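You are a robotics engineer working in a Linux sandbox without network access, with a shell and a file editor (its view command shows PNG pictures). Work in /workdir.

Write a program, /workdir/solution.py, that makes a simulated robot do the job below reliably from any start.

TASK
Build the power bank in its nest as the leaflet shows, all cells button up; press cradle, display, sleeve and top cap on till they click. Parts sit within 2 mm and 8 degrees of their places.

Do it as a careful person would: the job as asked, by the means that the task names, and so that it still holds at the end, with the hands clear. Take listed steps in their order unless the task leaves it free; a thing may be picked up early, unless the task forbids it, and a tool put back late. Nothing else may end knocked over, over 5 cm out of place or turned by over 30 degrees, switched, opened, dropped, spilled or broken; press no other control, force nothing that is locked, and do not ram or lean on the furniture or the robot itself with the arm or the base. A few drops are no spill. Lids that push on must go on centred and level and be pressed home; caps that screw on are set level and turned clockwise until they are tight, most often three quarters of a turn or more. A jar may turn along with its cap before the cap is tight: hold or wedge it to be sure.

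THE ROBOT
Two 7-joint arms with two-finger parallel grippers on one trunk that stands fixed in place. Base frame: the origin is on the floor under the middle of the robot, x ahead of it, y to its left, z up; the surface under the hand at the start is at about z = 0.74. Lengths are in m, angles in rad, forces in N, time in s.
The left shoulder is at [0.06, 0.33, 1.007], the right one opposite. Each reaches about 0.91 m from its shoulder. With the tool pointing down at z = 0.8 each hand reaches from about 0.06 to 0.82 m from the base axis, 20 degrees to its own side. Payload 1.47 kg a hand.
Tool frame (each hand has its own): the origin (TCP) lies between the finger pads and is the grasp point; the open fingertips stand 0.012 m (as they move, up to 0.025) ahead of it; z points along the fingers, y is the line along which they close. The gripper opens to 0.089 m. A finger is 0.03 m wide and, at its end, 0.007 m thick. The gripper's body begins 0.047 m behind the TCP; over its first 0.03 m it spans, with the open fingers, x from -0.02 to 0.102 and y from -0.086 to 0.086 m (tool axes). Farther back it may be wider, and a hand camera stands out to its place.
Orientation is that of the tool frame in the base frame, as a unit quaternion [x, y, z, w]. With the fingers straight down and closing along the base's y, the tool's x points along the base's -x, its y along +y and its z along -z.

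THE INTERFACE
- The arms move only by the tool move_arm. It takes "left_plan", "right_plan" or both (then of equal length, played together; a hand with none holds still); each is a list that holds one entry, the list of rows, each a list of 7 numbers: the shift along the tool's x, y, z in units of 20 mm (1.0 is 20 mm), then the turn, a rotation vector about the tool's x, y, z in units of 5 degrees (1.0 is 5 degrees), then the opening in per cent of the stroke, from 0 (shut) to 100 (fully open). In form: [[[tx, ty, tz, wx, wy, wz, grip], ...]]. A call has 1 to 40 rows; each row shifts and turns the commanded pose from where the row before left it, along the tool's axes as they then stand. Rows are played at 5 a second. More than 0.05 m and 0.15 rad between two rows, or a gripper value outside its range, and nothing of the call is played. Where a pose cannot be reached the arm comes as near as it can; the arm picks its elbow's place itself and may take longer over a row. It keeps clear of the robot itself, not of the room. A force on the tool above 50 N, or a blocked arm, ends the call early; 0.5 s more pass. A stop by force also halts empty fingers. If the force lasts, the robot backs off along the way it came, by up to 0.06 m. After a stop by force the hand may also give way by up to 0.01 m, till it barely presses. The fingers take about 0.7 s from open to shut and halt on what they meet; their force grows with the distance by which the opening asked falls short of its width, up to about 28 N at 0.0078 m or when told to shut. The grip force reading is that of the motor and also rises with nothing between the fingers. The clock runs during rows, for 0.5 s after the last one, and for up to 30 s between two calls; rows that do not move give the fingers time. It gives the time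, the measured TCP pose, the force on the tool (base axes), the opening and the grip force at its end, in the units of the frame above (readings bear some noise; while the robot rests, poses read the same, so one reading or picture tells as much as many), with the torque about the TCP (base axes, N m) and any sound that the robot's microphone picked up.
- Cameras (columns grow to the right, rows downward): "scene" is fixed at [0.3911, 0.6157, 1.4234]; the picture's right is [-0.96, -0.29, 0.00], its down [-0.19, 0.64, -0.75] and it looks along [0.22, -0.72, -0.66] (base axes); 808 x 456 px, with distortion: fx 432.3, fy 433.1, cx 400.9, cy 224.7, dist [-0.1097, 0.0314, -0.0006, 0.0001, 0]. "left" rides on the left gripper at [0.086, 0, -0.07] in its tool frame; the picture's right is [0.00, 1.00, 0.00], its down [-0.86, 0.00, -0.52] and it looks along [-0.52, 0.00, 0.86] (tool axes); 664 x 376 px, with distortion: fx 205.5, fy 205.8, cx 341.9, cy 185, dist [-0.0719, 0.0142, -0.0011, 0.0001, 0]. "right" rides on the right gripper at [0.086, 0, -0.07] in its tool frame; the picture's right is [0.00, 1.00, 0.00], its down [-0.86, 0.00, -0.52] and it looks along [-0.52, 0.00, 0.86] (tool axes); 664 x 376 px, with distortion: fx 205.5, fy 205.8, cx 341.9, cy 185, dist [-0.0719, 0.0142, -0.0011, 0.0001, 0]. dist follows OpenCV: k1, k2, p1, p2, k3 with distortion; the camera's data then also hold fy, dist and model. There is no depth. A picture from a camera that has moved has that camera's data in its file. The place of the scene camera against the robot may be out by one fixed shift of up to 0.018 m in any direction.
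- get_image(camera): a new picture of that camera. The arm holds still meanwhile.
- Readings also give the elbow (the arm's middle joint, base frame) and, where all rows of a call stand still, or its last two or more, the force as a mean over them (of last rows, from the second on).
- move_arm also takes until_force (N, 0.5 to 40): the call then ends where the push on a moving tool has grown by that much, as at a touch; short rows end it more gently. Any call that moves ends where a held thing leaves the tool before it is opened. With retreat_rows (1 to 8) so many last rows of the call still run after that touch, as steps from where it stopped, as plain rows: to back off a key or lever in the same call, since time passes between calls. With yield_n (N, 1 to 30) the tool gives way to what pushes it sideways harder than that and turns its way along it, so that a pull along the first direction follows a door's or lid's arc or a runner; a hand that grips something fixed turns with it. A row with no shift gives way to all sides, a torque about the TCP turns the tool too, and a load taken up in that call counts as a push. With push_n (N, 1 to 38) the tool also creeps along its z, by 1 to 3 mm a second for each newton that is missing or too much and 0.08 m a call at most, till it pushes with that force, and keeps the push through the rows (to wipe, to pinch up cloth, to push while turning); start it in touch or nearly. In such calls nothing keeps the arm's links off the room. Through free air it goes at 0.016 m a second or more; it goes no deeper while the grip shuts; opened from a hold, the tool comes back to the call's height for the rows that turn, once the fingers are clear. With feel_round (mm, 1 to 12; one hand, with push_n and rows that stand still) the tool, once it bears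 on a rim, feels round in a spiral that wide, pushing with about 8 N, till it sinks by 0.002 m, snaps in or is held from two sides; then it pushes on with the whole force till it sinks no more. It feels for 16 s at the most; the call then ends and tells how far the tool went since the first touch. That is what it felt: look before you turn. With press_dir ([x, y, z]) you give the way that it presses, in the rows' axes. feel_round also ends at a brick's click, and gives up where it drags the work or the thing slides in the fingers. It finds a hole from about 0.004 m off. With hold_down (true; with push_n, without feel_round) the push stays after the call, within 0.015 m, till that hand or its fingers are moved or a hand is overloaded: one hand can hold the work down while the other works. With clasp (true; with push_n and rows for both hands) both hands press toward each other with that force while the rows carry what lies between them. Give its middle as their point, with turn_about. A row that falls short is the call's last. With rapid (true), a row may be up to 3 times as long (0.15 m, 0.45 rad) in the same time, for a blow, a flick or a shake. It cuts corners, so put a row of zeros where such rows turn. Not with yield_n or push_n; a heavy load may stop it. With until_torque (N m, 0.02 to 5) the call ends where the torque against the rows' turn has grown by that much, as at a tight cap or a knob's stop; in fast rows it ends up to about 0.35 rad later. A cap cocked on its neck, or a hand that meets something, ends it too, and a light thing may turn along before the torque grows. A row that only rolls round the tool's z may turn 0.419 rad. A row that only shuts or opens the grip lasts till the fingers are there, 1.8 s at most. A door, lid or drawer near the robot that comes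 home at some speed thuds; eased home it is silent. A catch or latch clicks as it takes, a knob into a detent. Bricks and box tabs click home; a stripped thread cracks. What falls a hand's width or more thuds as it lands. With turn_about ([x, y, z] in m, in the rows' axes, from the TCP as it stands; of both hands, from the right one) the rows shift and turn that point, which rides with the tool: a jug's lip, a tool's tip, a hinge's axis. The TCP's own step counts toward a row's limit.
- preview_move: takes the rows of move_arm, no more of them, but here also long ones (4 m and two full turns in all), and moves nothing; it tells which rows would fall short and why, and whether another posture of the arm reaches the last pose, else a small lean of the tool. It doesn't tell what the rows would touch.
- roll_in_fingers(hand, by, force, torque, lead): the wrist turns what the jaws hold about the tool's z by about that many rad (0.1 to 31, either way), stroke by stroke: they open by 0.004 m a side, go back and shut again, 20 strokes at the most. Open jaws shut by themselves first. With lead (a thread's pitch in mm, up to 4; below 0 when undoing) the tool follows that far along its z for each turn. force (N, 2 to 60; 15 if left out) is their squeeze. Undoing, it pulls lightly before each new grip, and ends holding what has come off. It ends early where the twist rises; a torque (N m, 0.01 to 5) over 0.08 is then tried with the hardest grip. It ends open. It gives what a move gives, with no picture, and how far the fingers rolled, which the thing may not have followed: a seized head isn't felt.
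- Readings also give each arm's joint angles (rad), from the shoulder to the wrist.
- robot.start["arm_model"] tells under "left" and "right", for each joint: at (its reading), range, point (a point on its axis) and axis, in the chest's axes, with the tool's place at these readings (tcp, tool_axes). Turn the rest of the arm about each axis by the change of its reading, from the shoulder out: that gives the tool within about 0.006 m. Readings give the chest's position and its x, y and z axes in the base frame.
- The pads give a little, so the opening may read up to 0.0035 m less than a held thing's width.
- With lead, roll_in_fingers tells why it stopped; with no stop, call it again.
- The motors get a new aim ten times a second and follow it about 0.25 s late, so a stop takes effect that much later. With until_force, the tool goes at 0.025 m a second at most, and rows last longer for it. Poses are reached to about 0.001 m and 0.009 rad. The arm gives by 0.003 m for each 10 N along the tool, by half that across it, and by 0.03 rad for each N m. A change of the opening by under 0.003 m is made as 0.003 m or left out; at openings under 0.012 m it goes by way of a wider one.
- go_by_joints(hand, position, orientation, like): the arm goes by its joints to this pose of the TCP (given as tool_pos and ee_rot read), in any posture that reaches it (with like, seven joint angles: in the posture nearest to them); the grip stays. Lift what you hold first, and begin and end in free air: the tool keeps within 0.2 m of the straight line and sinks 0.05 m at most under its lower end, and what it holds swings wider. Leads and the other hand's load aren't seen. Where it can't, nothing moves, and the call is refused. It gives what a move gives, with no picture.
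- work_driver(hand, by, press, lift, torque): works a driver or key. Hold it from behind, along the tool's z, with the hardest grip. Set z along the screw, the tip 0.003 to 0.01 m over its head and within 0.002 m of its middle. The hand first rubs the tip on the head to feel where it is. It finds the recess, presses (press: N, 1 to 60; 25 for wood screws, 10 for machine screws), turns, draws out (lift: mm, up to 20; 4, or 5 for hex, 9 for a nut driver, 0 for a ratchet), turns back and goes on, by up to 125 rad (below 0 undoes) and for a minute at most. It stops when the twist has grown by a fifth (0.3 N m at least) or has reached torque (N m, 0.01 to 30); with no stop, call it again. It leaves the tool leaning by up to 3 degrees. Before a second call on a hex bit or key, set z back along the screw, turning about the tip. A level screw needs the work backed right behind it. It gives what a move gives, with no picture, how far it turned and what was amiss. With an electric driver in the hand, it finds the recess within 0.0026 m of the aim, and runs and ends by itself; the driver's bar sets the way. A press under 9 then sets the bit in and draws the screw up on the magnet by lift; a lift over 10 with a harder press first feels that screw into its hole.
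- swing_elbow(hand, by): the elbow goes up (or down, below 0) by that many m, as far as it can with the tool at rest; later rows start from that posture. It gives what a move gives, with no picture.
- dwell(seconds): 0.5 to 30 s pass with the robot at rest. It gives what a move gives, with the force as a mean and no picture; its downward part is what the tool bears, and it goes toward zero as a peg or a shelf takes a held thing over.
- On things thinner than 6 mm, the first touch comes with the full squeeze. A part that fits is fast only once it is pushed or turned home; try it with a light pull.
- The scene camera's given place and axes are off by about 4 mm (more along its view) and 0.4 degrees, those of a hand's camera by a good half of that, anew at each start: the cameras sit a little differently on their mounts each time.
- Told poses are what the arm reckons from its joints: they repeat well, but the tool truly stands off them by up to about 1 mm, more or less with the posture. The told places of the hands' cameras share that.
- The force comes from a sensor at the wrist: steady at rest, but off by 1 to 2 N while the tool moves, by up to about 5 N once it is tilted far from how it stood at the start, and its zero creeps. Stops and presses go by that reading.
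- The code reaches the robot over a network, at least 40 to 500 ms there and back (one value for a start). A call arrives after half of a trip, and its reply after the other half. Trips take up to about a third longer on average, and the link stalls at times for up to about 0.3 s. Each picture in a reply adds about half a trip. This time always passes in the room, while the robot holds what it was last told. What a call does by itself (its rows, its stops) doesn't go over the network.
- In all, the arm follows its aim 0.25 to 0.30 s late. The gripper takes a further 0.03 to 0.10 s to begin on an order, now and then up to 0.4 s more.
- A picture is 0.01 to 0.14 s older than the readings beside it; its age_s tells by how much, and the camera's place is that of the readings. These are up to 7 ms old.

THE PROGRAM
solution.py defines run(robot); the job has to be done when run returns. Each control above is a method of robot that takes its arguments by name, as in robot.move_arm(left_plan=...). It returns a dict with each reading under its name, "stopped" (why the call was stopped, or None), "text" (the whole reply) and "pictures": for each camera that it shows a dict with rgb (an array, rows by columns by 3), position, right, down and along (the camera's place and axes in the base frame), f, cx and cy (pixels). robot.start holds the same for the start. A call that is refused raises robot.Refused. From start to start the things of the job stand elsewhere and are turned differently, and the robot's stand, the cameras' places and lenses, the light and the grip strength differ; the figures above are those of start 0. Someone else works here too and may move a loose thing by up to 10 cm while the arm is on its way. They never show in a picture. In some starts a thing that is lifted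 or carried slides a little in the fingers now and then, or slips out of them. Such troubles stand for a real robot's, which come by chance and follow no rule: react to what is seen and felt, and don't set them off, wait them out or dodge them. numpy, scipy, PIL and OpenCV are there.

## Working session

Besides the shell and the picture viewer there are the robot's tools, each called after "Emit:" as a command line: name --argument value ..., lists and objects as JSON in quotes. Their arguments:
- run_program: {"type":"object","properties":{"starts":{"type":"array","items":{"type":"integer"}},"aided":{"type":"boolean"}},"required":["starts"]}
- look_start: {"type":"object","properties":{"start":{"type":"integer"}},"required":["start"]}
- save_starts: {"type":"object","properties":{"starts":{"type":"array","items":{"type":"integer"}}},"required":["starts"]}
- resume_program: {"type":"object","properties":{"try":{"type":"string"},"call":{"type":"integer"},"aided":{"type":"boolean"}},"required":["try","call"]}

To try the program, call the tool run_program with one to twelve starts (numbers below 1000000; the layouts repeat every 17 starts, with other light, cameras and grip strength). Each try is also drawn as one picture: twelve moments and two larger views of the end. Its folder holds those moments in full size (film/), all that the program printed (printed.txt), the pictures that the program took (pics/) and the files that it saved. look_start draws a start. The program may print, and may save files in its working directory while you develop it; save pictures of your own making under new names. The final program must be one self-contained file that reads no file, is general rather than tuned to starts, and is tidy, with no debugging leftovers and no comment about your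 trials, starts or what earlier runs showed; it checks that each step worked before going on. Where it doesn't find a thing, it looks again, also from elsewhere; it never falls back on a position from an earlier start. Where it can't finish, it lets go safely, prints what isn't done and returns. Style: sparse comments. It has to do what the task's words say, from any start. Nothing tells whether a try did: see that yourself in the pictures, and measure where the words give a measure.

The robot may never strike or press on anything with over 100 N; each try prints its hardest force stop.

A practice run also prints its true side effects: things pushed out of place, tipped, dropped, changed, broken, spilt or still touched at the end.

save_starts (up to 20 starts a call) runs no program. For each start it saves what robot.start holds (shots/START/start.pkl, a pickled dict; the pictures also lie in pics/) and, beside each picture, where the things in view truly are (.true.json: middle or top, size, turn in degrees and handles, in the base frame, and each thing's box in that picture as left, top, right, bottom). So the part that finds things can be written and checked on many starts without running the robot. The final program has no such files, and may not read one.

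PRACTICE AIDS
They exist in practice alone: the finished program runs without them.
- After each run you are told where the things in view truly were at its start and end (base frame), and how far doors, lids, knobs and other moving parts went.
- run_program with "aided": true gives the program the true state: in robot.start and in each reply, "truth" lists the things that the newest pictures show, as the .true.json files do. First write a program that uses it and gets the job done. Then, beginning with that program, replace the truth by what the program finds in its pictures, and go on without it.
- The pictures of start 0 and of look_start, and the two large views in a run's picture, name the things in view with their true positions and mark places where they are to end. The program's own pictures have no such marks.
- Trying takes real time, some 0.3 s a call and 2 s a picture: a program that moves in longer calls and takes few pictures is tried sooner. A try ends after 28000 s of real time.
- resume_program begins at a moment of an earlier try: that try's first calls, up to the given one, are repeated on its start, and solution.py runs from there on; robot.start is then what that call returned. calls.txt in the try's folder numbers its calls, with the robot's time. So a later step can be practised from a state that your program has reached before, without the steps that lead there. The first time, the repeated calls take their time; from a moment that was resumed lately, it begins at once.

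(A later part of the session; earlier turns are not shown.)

View /tmp/a.png

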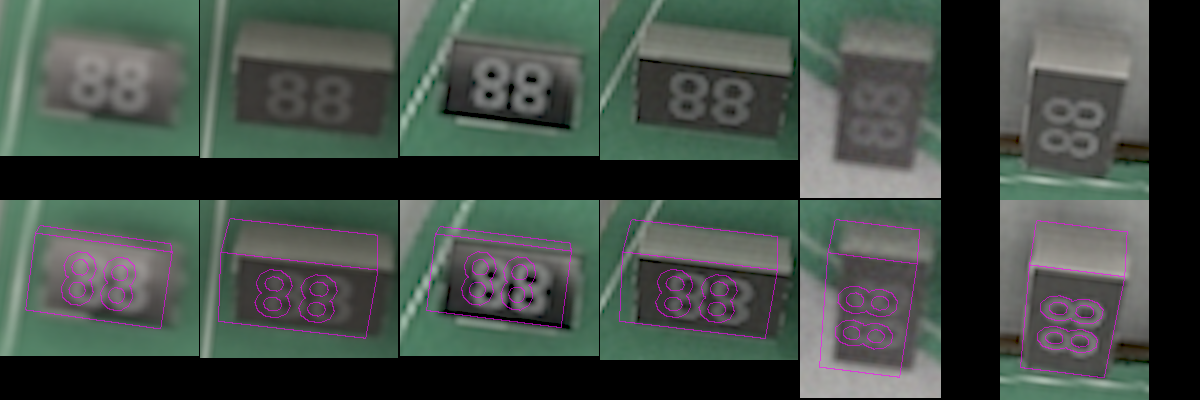

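```bash
cd /workdir && wc -l src/*.py && ls dev && cat src/a_core.py src/b_mesh.py src/c_parts.py
```

```text
   101 src/a_core.py
    85 src/b_mesh.py
   156 src/c_parts.py
   242 src/d_vision.py
   185 src/e_arm.py
   470 src/f_find.py
   260 src/g_plan.py
   613 src/h_build.py
  2112 total
__pycache__
an1.py
an2.py
an3.py
an4.py
an5.py
arm0.py
base0.py
bench0.pkl
bench1.pkl
bench10.pkl
bench11.pkl
bench12.pkl
bench13.pkl
bench14.pkl
bench15.pkl
bench16.pkl
bench2.pkl
bench3.pkl
bench4.pkl
bench5.pkl
bench6.pkl
bench7.pkl
bench8.pkl
bench9.pkl
cal1.py
cal2.py
cal3.py
cal4.py
calls.py
cases.py
clean.py
clicks.py
col1.py
compl.py
cont.py
det.py
det2.py
det3.py
exp1.py
exp2.py
exp3.py
exp4.py
exp5.py
exp6.py
exp7.py
fall.py
fall0
fall2.py
fall3.py
first.py
flake.py
geo.py
hdr.py
inh.py
lag.py
last.sh
leaf.py
lg.sh
lib.py
max10.py
max2.py
max4.py
max7.py
mk.sh
mosaic.py
nov.py
obs.py
param_parts.py
param_parts2.py
plan1.py
plan2.py
plan3.py
real.py
rec.py
show.py
sliplist.py
slips.py
src_v1
src_v2
src_v3
src_v4
src_v5
src_v6
src_v7
st.py
steps.sh
sub.py
top.py
tr.py
trk.py
truth.py
tune2.py
why.py
"""Builds the power bank in its nest: plate, cradle, cells, spacer, bars, board, display, button, sleeve, cap."""
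import collections
import contextlib
import functools
import itertools
import re

import cv2
import numpy as np
from numpy.linalg import inv
from scipy import fft
from scipy.optimize import least_squares
from scipy.spatial import cKDTree
from scipy.spatial.transform import Rotation

MM = 1e-3
UP = np.array([0.0, 0.0, 1.0])
UNITS = np.repeat([MM, np.pi / 180], 3)
STROKE = 0.0888
MAT, STAND = 0.006, 0.008


class Trouble(Exception):
    """A step did not work out."""


# ---------------------------------------------------------------- geometry

def unit(v):
    return np.asarray(v, float) / np.linalg.norm(v)


def norm(v):
    return float(np.linalg.norm(v))


def pose(p=(0, 0, 0), R=None):
    T = np.eye(4)
    T[:3, 3] = p
    if R is not None:
        T[:3, :3] = R
    return T


def shift(x=0.0, y=0.0, z=0.0):
    return pose((x, y, z))


def raised(T, height):
    return shift(z=height) @ T


def spin(axis, degrees):
    return pose(R=Rotation.from_euler(axis, degrees, degrees=True).as_matrix())


def twist(v):
    return pose(v[:3], Rotation.from_rotvec(v[3:]).as_matrix())


def apply(T, points):
    return np.asarray(points, float) @ T[:3, :3].T + T[:3, 3]


def rotvec(T):
    return Rotation.from_matrix(T[:3, :3]).as_rotvec()


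def offsets(T):
    """A small displacement in mm and degrees."""
    return np.r_[T[:3, 3], rotvec(T)] / UNITS


def yaw_of(T):
    return np.degrees(np.arctan2(T[1, 0], T[0, 0]))


def tilt_of(T):
    return np.degrees(np.arccos(np.clip(T[2, 2], -1, 1)))


def wrap(degrees, period=360.0):
    return (degrees + period / 2) % period - period / 2


def levelled(T, limit=2.5):
    """T with the axis that is within `limit` degrees of the vertical made vertical."""
    axis = T[:3, np.abs(T[2, :3]).argmax()]
    turn = np.cross(axis * np.sign(axis[2]), UP)
    turn = turn * np.arcsin(norm(turn)) / (norm(turn) + 1e-12)
    return pose(T[:3, 3], Rotation.from_rotvec(turn).as_matrix() @ T[:3, :3]) if norm(turn) < np.radians(limit) else T


def downward(p, yaw=0.0, pitch=0.0):
    """Tool pose with the fingers down; pitch swings them away from the camera's side."""
    return pose(p) @ spin('z', yaw) @ spin('y', 180 - pitch)


def tip_ahead(opening):
    """How far the fingertips stand ahead of the TCP."""
    return np.sqrt(0.055 ** 2 - (0.0355 - (STROKE - opening) / 2) ** 2) - 0.030


# ---------------------------------------------------------------- shapes
# A face is (four corners in mm, anticlockwise from outside, name of its shade).

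def flat(x0, x1, y0, y1, z, shade):
    (x0, x1), (y0, y1) = sorted((x0, x1)), sorted((y0, y1))
    return [([(x0, y0, z), (x1, y0, z), (x1, y1, z), (x0, y1, z)], shade)]


def walls(outline, z0, z1, shade, facets=4):
    faces = []
    for a, b in zip(outline, outline[1:] + outline[:1]):
        facing = int(np.round(np.arctan2(b[1] - a[1], b[0] - a[0]) / (2 * np.pi) * facets + 1e-3)) % facets
        faces.append(([(*a, z0), (*b, z0), (*b, z1), (*a, z1)], f'{shade}:{facing}'))
    return faces


def lid(outline, z, shade):
    n = len(outline)
    return [([(*outline[k], z) for k in (i, i + 1, n - 2 - i, n - 1 - i)], shade) for i in range(n // 2 - 1)]


def band(outer, z0, inner, z1, shade):
    return [([(*outer[i - 1], z0), (*outer[i], z0), (*inner[i], z1), (*inner[i - 1], z1)], shade)
            for i in range(len(outer))]


def oblong(x, y, half_x, half_y):
    return [(x - half_x, y - half_y), (x + half_x, y - half_y), (x + half_x, y + half_y), (x - half_x, y + half_y)]


def bevelled(x0, x1, half, cut):
    near = [(x0, cut - half), (x0 + cut, -half), (x1 - cut, -half), (x1, cut - half)]
    return near + [(x, -y) for x, y in near[::-1]]


def circle(x, y, radius, n=16):
    radius = radius * (1 + (np.pi / n) ** 2 / 3)
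    return [(x + radius * np.cos(a), y + radius * np.sin(a)) for a in np.arange(n) * 2 * np.pi / n]


def prism(outline, z0, z1, shade, side=None, facets=4):
    return (lid(outline, z1, shade) + walls(outline, z0, z1, side or shade, facets)
            + lid(outline[::-1], z0, (side or shade) + ':under'))


def block(x0, x1, y0, y1, z0, z1, shade, side=None):
    return prism(oblong((x0 + x1) / 2, (y0 + y1) / 2, abs(x1 - x0) / 2, abs(y1 - y0) / 2), z0, z1, shade, side)


def pierced(half_x, half_y, holes, z, shade):
    """A level face with oblong holes (x, y, half_x, half_y)."""
    cuts = sorted({-half_x, half_x, *(round(h[0] + s * h[2], 3) for h in holes for s in (-1, 1))})
    faces = []
    for x0, x1 in zip(cuts, cuts[1:]):
        ends = sorted([-half_y, half_y] + [h[1] + s * h[3] for h in holes for s in (-1, 1)
                                           if abs((x0 + x1) / 2 - h[0]) < h[2]])
        for y0, y1 in zip(ends[::2], ends[1::2]):
            faces += flat(x0, x1, y0, y1, z, shade)
    return faces


def grille(half_x, half_y, holes, z0, z1, shade, inner, side=None, x=0.0):
    faces = pierced(half_x, half_y, holes, z1, shade)
    faces += [(corners[::-1], name) for corners, name in pierced(half_x, half_y, holes, z0, shade + ':under')]
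    faces += walls(oblong(0, 0, half_x, half_y), z0, z1, side or shade)
    for hole in holes:
        faces += walls(oblong(*hole)[::-1], z0, z1, inner)
    return moved(faces, x=x)


def moved(faces, x=0.0, y=0.0, z=0.0):
    return [(np.add(corners, (x, y, z)), shade) for corners, shade in faces]


class Shape:
    def __init__(self, faces):
        self.faces = faces
        self.shades = sorted({shade for _, shade in faces})
        self.quads = np.array([corners for corners, _ in faces], float) * MM
        self.group = np.array([self.shades.index(shade) for _, shade in faces])
        self.low, self.high = self.quads.min((0, 1)), self.quads.max((0, 1))
        self.middle = (self.low + self.high) / 2
        self.corners = np.array(list(itertools.product(*zip(self.low, self.high))))


# ---------------------------------------------------------------- the parts, in mm

PITCH = 20.4
SITES = [((i - 1.5) * PITCH, (j - 0.5) * PITCH) for i in range(4) for j in range(2)]
CORNERS = list(itertools.product((-1, 1), repeat=2))


def base_faces():
    faces = prism(oblong(0, 0, 43.8, 23.5), 3.5, 9.8, 'base')
    for x in (-PITCH, PITCH):
        faces += prism(circle(x, 0, 1.5, 8), 9.8, 12.5, 'pin', facets=1)
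    return faces


def nest_faces():
    faces = prism(oblong(0, 0, 61.6, 41.7), 0, 3.5, 'nest') + base_faces()
    for i, j in CORNERS:
        faces += block(i * 44.2, i * 49.9, j * 9.8, j * 29.6, 3.5, 8.3, 'stop')
        faces += block(i * 30.3, i * 44.2, j * 23.9, j * 29.6, 3.5, 8.3, 'stop')
    return faces


def rack_faces():
    tube = grille(14.8, 14.8, [(0, 0, 10, 10)], 0, 20.1, 'rack', 'well')
    return [face for i in range(4) for j in range(2) for face in moved(tube, (i - 1.5) * 41.5, (j - 0.5) * 45.5)]


def plate_faces():
    faces = prism(oblong(0, 0, 39.5, 19.2), 0, 1.55, 'plate')
    for x, y in SITES:
        faces += prism(circle(x, y, 4.37), 1.55, 3.5, 'pad', facets=1)
    for x in (-PITCH, PITCH):
        faces += lid(circle(x, 0, 1.7, 10), 1.57, 'eye')
    return faces


def cradle_faces():
    return grille(41.45, 21.1, [(x, y, 9.56, 9.56) for x, y in SITES], 0, 28, 'cradle', 'pocket')


def cell_faces():
    side, end = circle(0, 0, 9, 20), circle(0, 0, 8.4, 20)
    return (lid(end[::-1], 0, 'foot') + band(end, 0, side, 0.5, 'wrap') + band(side, 0.5, side, 63.7, 'wrap')
            + band(side, 63.7, end, 64.2, 'shoulder') + lid(end, 64.2, 'shoulder')
            + lid(circle(0, 0, 7.1, 20), 64.22, 'ring') + prism(circle(0, 0, 3.6, 12), 64.2, 65.3, 'pole', facets=1))


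def spacer_faces():
    faces = grille(41.3, 20.9, [(x, y, 9.7, 9.7) for x, y in SITES], 0, 8, 'rib', 'bay', 'spacer')
    faces += grille(41.3, 20.9, [(0, y, 39.8, 5.7) for y in (-PITCH / 2, PITCH / 2)], 8, 10.4, 'spacer', 'spacer')
    for i, j in CORNERS:
        faces += block(i * 39.3, i * 41.3, j * 12, j * 20.9, 10.4, 19.7, 'spacer')
        faces += block(i * 32.5, i * 39.3, j * 18.75, j * 20.9, 10.4, 19.7, 'spacer')
        faces += block(i * 33.5, i * 39.3, j * 16.1, j * 18.75, 10.4, 16.7, 'ledge')
    return faces


def bar_faces():
    return prism(oblong(0, 0, 39, 4.95), 0, 1.15, 'bar') + prism(oblong(0, 0, 6.9, 1.1), 1.15, 7.6, 'bar')


def board_faces():
    faces = prism(oblong(0, 0, 38.7, 18.35), 0, 1.6, 'border') + lid(oblong(0, 0, 38.2, 17.85), 1.62, 'board')
    for y in (-8, 8):
        faces += prism(oblong(-26, y, 7.05, 3.35), 1.6, 11.8, 'port') + lid(oblong(-26, y, 6.55, 2.85), 11.82, 'mouth')
    for x, half_x, half_y in ((6, 12.35, 7.3), (28.9, 4.87, 4.87)):
        faces += grille(half_x + 1.15, half_y + 1.15, [(0, 0, half_x, half_y)], 1.6, 4.1, 'socket', 'socket', x=x)
    return faces


def display_faces():
    faces = prism(oblong(0, 0, 12, 6.9), 0, 9.5, 'screen', 'case')
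    for i, j in CORNERS:
        faces += band(circle(i * 3.5, j * 2, 2.75, 10), 9.52, circle(i * 3.5, j * 2, 1.4, 10), 9.52, 'digit')
    return faces


def button_faces():
    return prism(circle(0, 0, 4.25), 0, 10.1, 'button', facets=1)


def sleeve_faces():
    return grille(43.65, 23.2, [(0, 0, 42.15, 21.7)], 0, 82, 'rim', 'lining', 'sleeve')


def cap_faces():
    holes = [(-26.2, -7.85, 6.5, 2.8), (-26.2, 7.85, 6.5, 2.8), (6.2, 0, 9.9, 4.75), (29.2, 0, 3.6, 3.6)]
    outline, hole = oblong(0, 0, 43.55, 23.3), circle(29.2, 0, 3.6)
    faces = grille(43.55, 23.3, holes, 11.3, 12.95, 'cap', 'window') + walls(outline, 4, 11.3, 'cap')
    faces += band(circle(29.2, 0, 5.4), 12.95, hole, 12.95, 'cap') + walls(hole[::-1], 11.3, 12.95, 'window')
    faces += grille(41.95, 21.7, [(0, 0, 40.75, 20.5)], 0, 11.3, 'lip', 'lip')
    faces += band(oblong(0, 0, 41.95, 21.7), 4, outline, 4, 'lip') + lid(oblong(-26.2, 0, 6.5, 2.2), 12.97, 'print')
    for i, hole in enumerate(holes):
        faces += lid(oblong(*hole), 11.3, f'view{i}')
    return faces


def finger_faces(opening):
    tip, y = tip_ahead(opening) / MM - 0.9, opening / 2 / MM
    layers = ((bevelled(tip - 37.7, tip - 0.3, 14.7, 1.7), 0, 1.5), (bevelled(tip - 38, tip, 16.1, 1.7), 1.5, 6.9),
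              (bevelled(tip - 48, tip - 7.8, 7.8, 3), 6.9, 14))
    return [(np.roll(corners, -1, 1), shade) for side in (-1, 1) for outline, y0, y1 in layers
            for corners, shade in prism(outline, *sorted((side * (y + y0), side * (y + y1))), 'finger')]


def linkage_faces(opening):
    tip, y = tip_ahead(opening) / MM, opening / 2 / MM
    link = [(y + 4, tip - 38), (y + 1, tip - 46), (13, -76), (50, -76), (y + 42, tip - 64), (y + 17, tip - 38)]
    return block(-22, 22, -48, 48, -90, -47, 'body') + [
        (np.roll(corners, 1, 1), shade) for side in (-1, 1)
        for corners, shade in prism([(side * a, b) for a, b in link[::side]], -15, 15.5, 'link')]


def leaflet_faces():
    return [(apply(spin('y', 28), corners), shade) for corners, shade in block(0, 2, -225, 225, 0, 300, 'page')]


UPRIGHT, FLIPPED = [np.eye(4)], [spin('x', 180)]
ON_SIDE, ON_END = [spin('x', 90), spin('x', -90)], [spin('y', 90), spin('y', -90)]
HALF_TURNS = [spin(axis, 180) for axis in 'xyz']
TUMBLES = (UPRIGHT, ON_SIDE, FLIPPED, ON_END)


class Kind:
    """A sort of thing. `tone` covers `share` of it from above, its outline is sharpest `level` mm up, `period` is
    the turn that leaves it looking the same, `good` the score that tells it from others and `contrast` the least
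    step in colour round its outline."""

    def __init__(self, name, faces, tone='', share=1, level=0, period=180, good=1, contrast=1, rests=(UPRIGHT,), count=1):
        self.name, self.shape, self.tone, self.share, self.level = name, Shape(faces), tone, share, level * MM
        self.period, self.good, self.contrast, self.rests, self.count = period, good, contrast, rests, count
        self.size = self.shape.high - self.shape.low

    def turned(self, T, turn):
        return T @ pose(self.shape.middle) @ turn @ pose(-self.shape.middle)


BASE, LEAFLET = Kind('base', base_faces()), Kind('leaflet', leaflet_faces())
NEST = Kind('nest', nest_faces(), 'grey', 0.9, 3.5, 180, 0.6)
RACK = Kind('rack', rack_faces(), 'pink', 0.4, 20, 180, 0.6)
PLATE = Kind('contact plate', plate_faces(), 'pale', 0.7, 7, 180, 0.55, 25)
CRADLE = Kind('cradle', cradle_faces(), 'black', 0.75, 28, 180, 0.5, 5, (UPRIGHT, ON_SIDE[:1], ON_END[:1]))
CELL = Kind('cell', cell_faces(), 'teal', 0.9, 9, 0, 0.36, 9, count=8)
SPACER = Kind('spacer', spacer_faces(), 'pale', 0.5, 10, 180, 0.6, 20, TUMBLES)
BAR = Kind('contact bar', bar_faces(), 'warm', 0.8, 7, 180, 0.55, 30, count=2)
BOARD = Kind('charging board', board_faces(), 'blue', 0.7, 7, 360, 0.4, 25)
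DISPLAY = Kind('display', display_faces(), 'grey', 0.8, 10, 180, 0.35, 24, TUMBLES)
BUTTON = Kind('button', button_faces(), 'red', 0.6, 8, 0, 0.5, 35, (UPRIGHT, ON_SIDE[:1]))
SLEEVE = Kind('sleeve', sleeve_faces(), 'grey', 0.9, 82, 180, 0.5, 7, (ON_SIDE[:1], UPRIGHT, ON_END[:1]))
CAP = Kind('top cap', cap_faces(), 'dark', 0.8, 13, 360, 0.45, 20, TUMBLES[:3])
STANDS = {kind: Kind('stand', prism(oblong(0, 0, *kind.size[:2] / MM * 0.35), -STAND / MM, 0, 'stand'))
          for kind in (PLATE, BAR, BOARD)}
LOOK_ALIKES = {CELL: FLIPPED, SPACER: FLIPPED, BOARD: [spin('z', 180)], SLEEVE: [spin('y', 90)], CAP: HALF_TURNS}
KINDS = (NEST, RACK, CELL, BOARD, BAR, BUTTON, SPACER, PLATE, CRADLE, SLEEVE, CAP, DISPLAY)
```

```bash
cd /workdir && cat src/d_vision.py
```

```text
# ---------------------------------------------------------------- matching shapes to pictures

GAMMA = 2.2
FINE = 3  # rendered samples along a pixel's side
VIVID = (2 * np.eye(3) - 1 / 3).astype(np.float32)  # hue counts twice as much as brightness


def blur(image, sigma):
    return cv2.GaussianBlur(image, (0, 0), sigma).reshape(image.shape)


def grow(mask, pixels):
    return cv2.dilate(mask.astype(np.uint8), cv2.getStructuringElement(cv2.MORPH_ELLIPSE, (2 * pixels + 1,) * 2)) > 0


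def rasterize(quads, focal, cx, cy, width, height):
    """Index of the nearest quad (or -1) and its inverse depth per pixel; quads are in the camera's frame."""
    normal = np.cross(quads[:, 2] - quads[:, 0], quads[:, 3] - quads[:, 1])
    offset = (normal * quads[:, 0]).sum(1)
    shown = np.flatnonzero((offset < -1e-13) & (quads[:, :, 2].min(1) > 0.01))
    quads, plane = quads[shown], normal[shown] / offset[shown, None]
    u = quads[..., 0] / quads[..., 2] * focal + cx
    v = quads[..., 1] / quads[..., 2] * focal + cy
    top = np.ceil(v.min(1)).clip(0, height).astype(int)
    count = np.ceil(v.max(1)).clip(0, height).astype(int) - top
    face = np.repeat(np.arange(len(shown)), count)
    row = np.arange(count.sum()) + np.repeat(top - np.cumsum(count) + count, count)
    u0, v0, u1, v1 = u[face], v[face], np.roll(u, 1, 1)[face], np.roll(v, 1, 1)[face]
    cut = (v0 <= row[:, None]) != (v1 <= row[:, None])
    x = u0 + (row[:, None] - v0) * (u1 - u0) / np.where(cut, v1 - v0, 1)
    left = np.ceil(np.where(cut, x, np.inf).min(1).clip(0, width)).astype(int)
    length = (np.ceil(np.where(cut, x, -np.inf).max(1).clip(0, width)).astype(int) - left).clip(0)
    plane = plane[face] * 2.0 ** 30
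    slope = (plane[:, 0] / focal).astype(np.int64) << 16
    first = (plane[:, 0] * (left - cx) / focal + plane[:, 1] * (row - cy) / focal + plane[:, 2]).astype(np.int64)
    start = np.cumsum(length) - length
    run = np.arange(length.sum())
    keys = np.repeat((first << 16) + shown[face] + 1 - slope * start, length) + np.repeat(slope, length) * run
    nearest = np.zeros(width * height, np.int64)
    np.maximum.at(nearest, run + np.repeat(row * width + left - start, length), keys)
    nearest = nearest.reshape(height, width)
    return (nearest & 0xFFFF).astype(np.int32) - 1, nearest.astype(np.float32) * 2.0 ** -46


def hand_quads(tool, opening):
    return apply(tool, Shape(finger_faces(opening) + linkage_faces(opening)).quads)


class Picture:
    """A hand camera's picture; `frame` is the camera's pose and `hand` the gripper's faces in the room."""

    def __init__(self, data, tool, mount, opening):
        self.light = 255 * (np.asarray(data['rgb'], np.float32) / 255) ** GAMMA
        self.focal = np.array([data['f'], data.get('fy', data['f'])])
        self.centre = np.array([data['cx'], data['cy']]) - 0.5
        self.dist = data.get('dist', np.zeros(5))
        self.tool, self.frame, self.opening = tool, tool @ mount, opening
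        self.hand = hand_quads(tool, opening)

    def pixels(self, rays):
        depth = np.maximum(rays[..., 2], 1e-6)
        x, y = rays[..., 0] / depth, rays[..., 1] / depth
        k1, k2, p1, p2, k3 = self.dist
        r2 = np.minimum(x * x + y * y, 20)
        gain = 1 + r2 * (k1 + r2 * (k2 + r2 * k3))
        bent = np.stack([x * gain + 2 * p1 * x * y + p2 * (r2 + 2 * x * x),
                         y * gain + 2 * p2 * x * y + p1 * (r2 + 2 * y * y)], -1)
        return np.where(r2[..., None] < 20, bent * self.focal + self.centre, -9).astype(np.float32)

    def sample(self, rays, image):
        """Colours along these rays of the camera's frame, and which of them lie in the picture."""
        pixels = self.pixels(rays)
        inside = cv2.remap(np.ones(image.shape[:2], np.uint8), pixels, None, cv2.INTER_NEAREST) > 0
        return cv2.remap(image, pixels, None, cv2.INTER_CUBIC, borderMode=cv2.BORDER_REPLICATE), inside


class Window:
    """An undistorted cut-out of a picture around a shape."""

    def __init__(self, picture, shape, T, zoom=1.0, margin=10, cover=None):
        corners = apply(inv(picture.frame) @ T, shape.corners)
        ahead = unit(corners.mean(0))
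        across = unit(np.cross([0.12, 1, 0], ahead))
        self.turn = pose(R=np.array([across, np.cross(ahead, across), ahead]).T)
        self.picture = picture
        self.focal = picture.focal[0] * zoom / max(ahead[2], 0.6)
        corners = corners @ self.turn[:3, :3]
        spots = (corners[:, :2] / np.maximum(corners[:, 2:], 0.01)).clip(-1.2, 1.2) * self.focal
        self.cx, self.cy = margin - spots.min(0)
        self.width, self.height = (np.ptp(spots, axis=0) + 2 * margin + 1).astype(int)
        x, y = np.meshgrid(np.arange(self.width) - self.cx, np.arange(self.height) - self.cy)
        rays = np.dstack([x, y, np.full(x.shape, self.focal)]) @ self.turn[:3, :3].T
        source = picture.light if zoom >= 1 else blur(picture.light, 0.55 * np.sqrt(zoom ** -2 - 1))
        self.image, self.valid = picture.sample(rays, source)
        self.view = inv(picture.frame @ self.turn)
        self.cover = self.draw(picture.hand if cover is None else np.concatenate([picture.hand, cover]), 1)[1]

    def draw(self, quads, fine):
        return rasterize(apply(self.view, quads), self.focal * fine, (self.cx + 0.5) * fine - 0.5,
                         (self.cy + 0.5) * fine - 0.5, self.width * fine, self.height * fine)

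    def render(self, shape, T):
        """Shade of each fine sample (the last is the background), its inverse depth, and the pixels in plain view."""
        index, near = self.draw(apply(T, shape.quads), FINE)
        body = near[FINE // 2::FINE, FINE // 2::FINE]
        body = np.where(body > 0, body, cv2.dilate(np.ascontiguousarray(body), np.ones((13, 13))))
        hidden = self.cover > body * (1 + 1.5 * MM * body)
        return np.r_[shape.group, len(shape.shades)].astype(np.int32)[index], near, self.valid & ~grow(hidden, 2)

    def coverage(self, shade, n):
        cell = (np.arange(self.height * FINE) // FINE)[:, None] * self.width + np.arange(self.width * FINE) // FINE
        share = np.bincount((cell * n + shade).ravel(), minlength=self.width * self.height * n)
        return share.reshape(self.height, self.width, n).astype(np.float32) / FINE ** 2

    def sensitivity(self, shade, near, paint, M):
        """Change of the rendered colours with each of the six motions of the shape at M."""
        size = self.width * self.height
        change = np.zeros((6, 3, size), np.float32)
        for axis, (dy, dx) in enumerate(((0, 1), (1, 0))):
            y, x = np.nonzero(shade[:shade.shape[0] - dy, :shade.shape[1] - dx] != shade[dy:, dx:])
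            keep = np.maximum(shade[y, x], shade[y + dy, x + dx]) < len(paint)
            y, x = y[keep], x[keep]
            row, column = y // FINE, x // FINE
            jump = (paint[shade[y, x], row, column] - paint[shade[y + dy, x + dx], row, column]) / FINE
            close = np.maximum(near[y, x], near[y + dy, x + dx])
            ray = np.c_[(x / FINE - self.cx) / self.focal, (y / FINE - self.cy) / self.focal, np.ones(len(x))]
            pull = (np.eye(3)[axis] - np.outer(ray[:, axis], UP)) * (self.focal * close)[:, None] @ M[:3, :3]
            flow = np.c_[pull, np.cross(apply(inv(M), ray / close[:, None]), pull)]
            for i, c in itertools.product(range(6), range(3)):
                change[i, c] += np.bincount(row * self.width + column, flow[:, i] * jump[:, c], size)
        return np.ascontiguousarray(change.reshape(18, self.height, self.width).transpose(1, 2, 0))

    def compare(self, shape, T, sheen=True):
        """Paints the shape at T in the colours that suit best; tells how well that fits and how to move it."""
        n = len(shape.shades)
        shade, near, clear = self.render(shape, T)
        share = self.coverage(shade, n + 1)
        body = share[..., n] < 0.5
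        used = clear & grow(body, 5)
        area = share[clear][:, :n].sum(0)
        if (body & clear).sum() < 10:
            return None
        image = self.image @ VIVID
        present = np.flatnonzero(share[..., :n].any((0, 1)))
        soft = blur(np.ascontiguousarray(share[..., np.r_[present, n]]), 0.6)
        paint = np.zeros((n + 1, self.height, self.width, 3), np.float32)
        around = (clear & ~grow(body, 2)).astype(np.float32)[..., None] + 1e-4
        paint[n] = blur(image * around, 2.0) / blur(around, 2.0)
        goal = image - soft[..., -1:] * paint[n]
        for k in np.flatnonzero(area[present] > 150) if sheen else ():
            inside = clear & ~grow(share[..., present[k]] < 0.99, 1)
            if inside.sum() > 60:
                gate = inside.astype(np.float32)[..., None]
                paint[present[k]] = blur((image - image[inside].mean(0)) * gate, 4.0) / (blur(gate, 4.0) + 0.02)
                goal -= soft[..., k:k + 1] * paint[present[k]]
        gate = used.astype(np.float32)[..., None]
        balance = 0.85 * blur(gate, 0.6) / (blur(gate, 2.5) + 1e-4)
        gain = ((blur(self.image.mean(2), 1.5)[used, None].clip(0) + 1.5) / 255) ** (1 / GAMMA - 1) / GAMMA

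        def edges(layers):
            layers = layers * gate
            return (blur(layers, 0.6) - balance * blur(layers, 2.5))[used] * gain

        basis, goal = edges(soft[..., :-1]), edges(goal)
        weight, misfit = np.ones((len(goal), 1), np.float32), np.zeros(used.shape, np.float32)
        for _ in range(2):
            gram = basis.T @ (basis * weight) + 0.002 * np.eye(len(present))
            tints = np.linalg.solve(gram, basis.T @ (goal * weight) + 0.002 * image[body & clear].mean(0))
            residual = goal - basis @ tints.astype(np.float32)
            misfit[used] = (residual ** 2).sum(1)
            local = blur(misfit, 2.0)[used]
            weight = (1 / (1 + local / (6 * np.median(local) + 18)))[:, None].astype(np.float32)
        paint[present] += tints[:, None, None].astype(np.float32)
        change = edges(blur(self.sensitivity(shade, near, paint, self.view @ T), 0.6)).reshape(-1, 6, 3)
        gram = basis.T @ (basis * weight) + 0.002 * np.eye(len(present))
        hessian, gradient = np.zeros((6, 6)), np.zeros(6)
        for c in range(3):
            part = change[..., c] - basis @ np.linalg.solve(gram, basis.T @ (change[..., c] * weight))
            hessian += part.T @ (part * weight)
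            gradient += (part * weight).T @ residual[:, c]
        variance = 100 * ((weight * residual ** 2).sum() / weight.sum() + 1)
        colours = np.zeros((n, 3))
        colours[present] = 255 * ((tints @ inv(VIVID)).clip(0) / 255) ** (1 / GAMMA)
        plain = (edges(image - image[used].mean(0)) ** 2).sum(1)
        rim = (clear & body & grow(~body, 1))[used]
        inner = (clear & ~grow(~body, 1)).astype(np.float32)[..., None] + 1e-4
        step = np.linalg.norm((blur(image * inner, 1.2) / blur(inner, 1.2) - paint[n])[used] * gain, axis=1)
        return dict(outline=step[rim], colours=colours, area=area, hessian=hessian / variance, gradient=gradient / variance,
                    left=np.sqrt(misfit[used] + 4).sum(), whole=np.sqrt(plain + 4).sum())


class Match:
    """A shape's pose in some pictures, with the share of their edges that it explains."""

    def __init__(self, shape, T, results):
        self.shape, self.T, self.results = shape, T, results
        self.score = 1 - sum(r['left'] for r in results) / sum(r['whole'] for r in results) if results else 0.0
        self.contrast = np.percentile(np.concatenate([[0]] + [r['outline'] for r in results]), 20)
        # Only a cell's button end is grey.
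        self.reversed = self.greyness('ring', 1) < 0.72 or self.greyness('foot', 0) > 0.75
        self.score -= 0.08 * self.reversed

    def colour(self, shade):
        picked = np.array([name == shade for name in self.shape.shades])
        area = sum(r['area'][picked].sum() for r in self.results)
        return sum(r['area'][picked] @ r['colours'][picked] for r in self.results) / area if area > 60 else None

    def greyness(self, shade, unseen):
        colour = self.colour(shade)
        return unseen if colour is None else colour.min() / (colour.max() + 1)


def best_of(matches):
    return max(matches, key=lambda match: match.score)


def fit(shape, T, pictures, leeway, zooms=(0.5, 1.0), cover=None, rounds=8, pivot=None):
    """Moves the shape from T until it matches the pictures. The leeway is in mm and degrees along the pivot's axes,
    or else along the room's axes at the shape's middle."""
    M = inv(pose(apply(T, shape.middle)) if pivot is None else pivot) @ T
    lever = np.block([[M[:3, :3], np.cross(M[:3, 3], M[:3, :3].T).T], [np.zeros((3, 3)), M[:3, :3]]])
    lever /= (np.maximum(leeway, 1e-3) * UNITS)[:, None]
    stiffness, start, results = lever.T @ lever, T, []
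    reach = norm(shape.high - shape.low) / 2
    for zoom in zooms:
        windows = [Window(picture, shape, T, zoom, cover=cover) for picture in pictures]
        before = np.zeros(6)
        for _ in range(rounds):
            results = [r for r in (window.compare(shape, T, zoom >= 1) for window in windows) if r]
            if not results:
                break
            away = inv(start) @ T
            hessian = sum(r['hessian'] for r in results) + stiffness
            step = np.linalg.solve(hessian, sum(r['gradient'] for r in results)
                                   - stiffness @ np.r_[away[:3, 3], rotvec(away)])
            same_way = step @ hessian @ before > 0.5 * np.sqrt((step @ hessian @ step) * (before @ hessian @ before))
            T, before = T @ twist(step * (1.8 if same_way else 1.0)), step
            if norm(step[:3]) + reach * norm(step[3:]) < 0.04 * MM / zoom ** 3:
                break
    return Match(shape, T, results)
```

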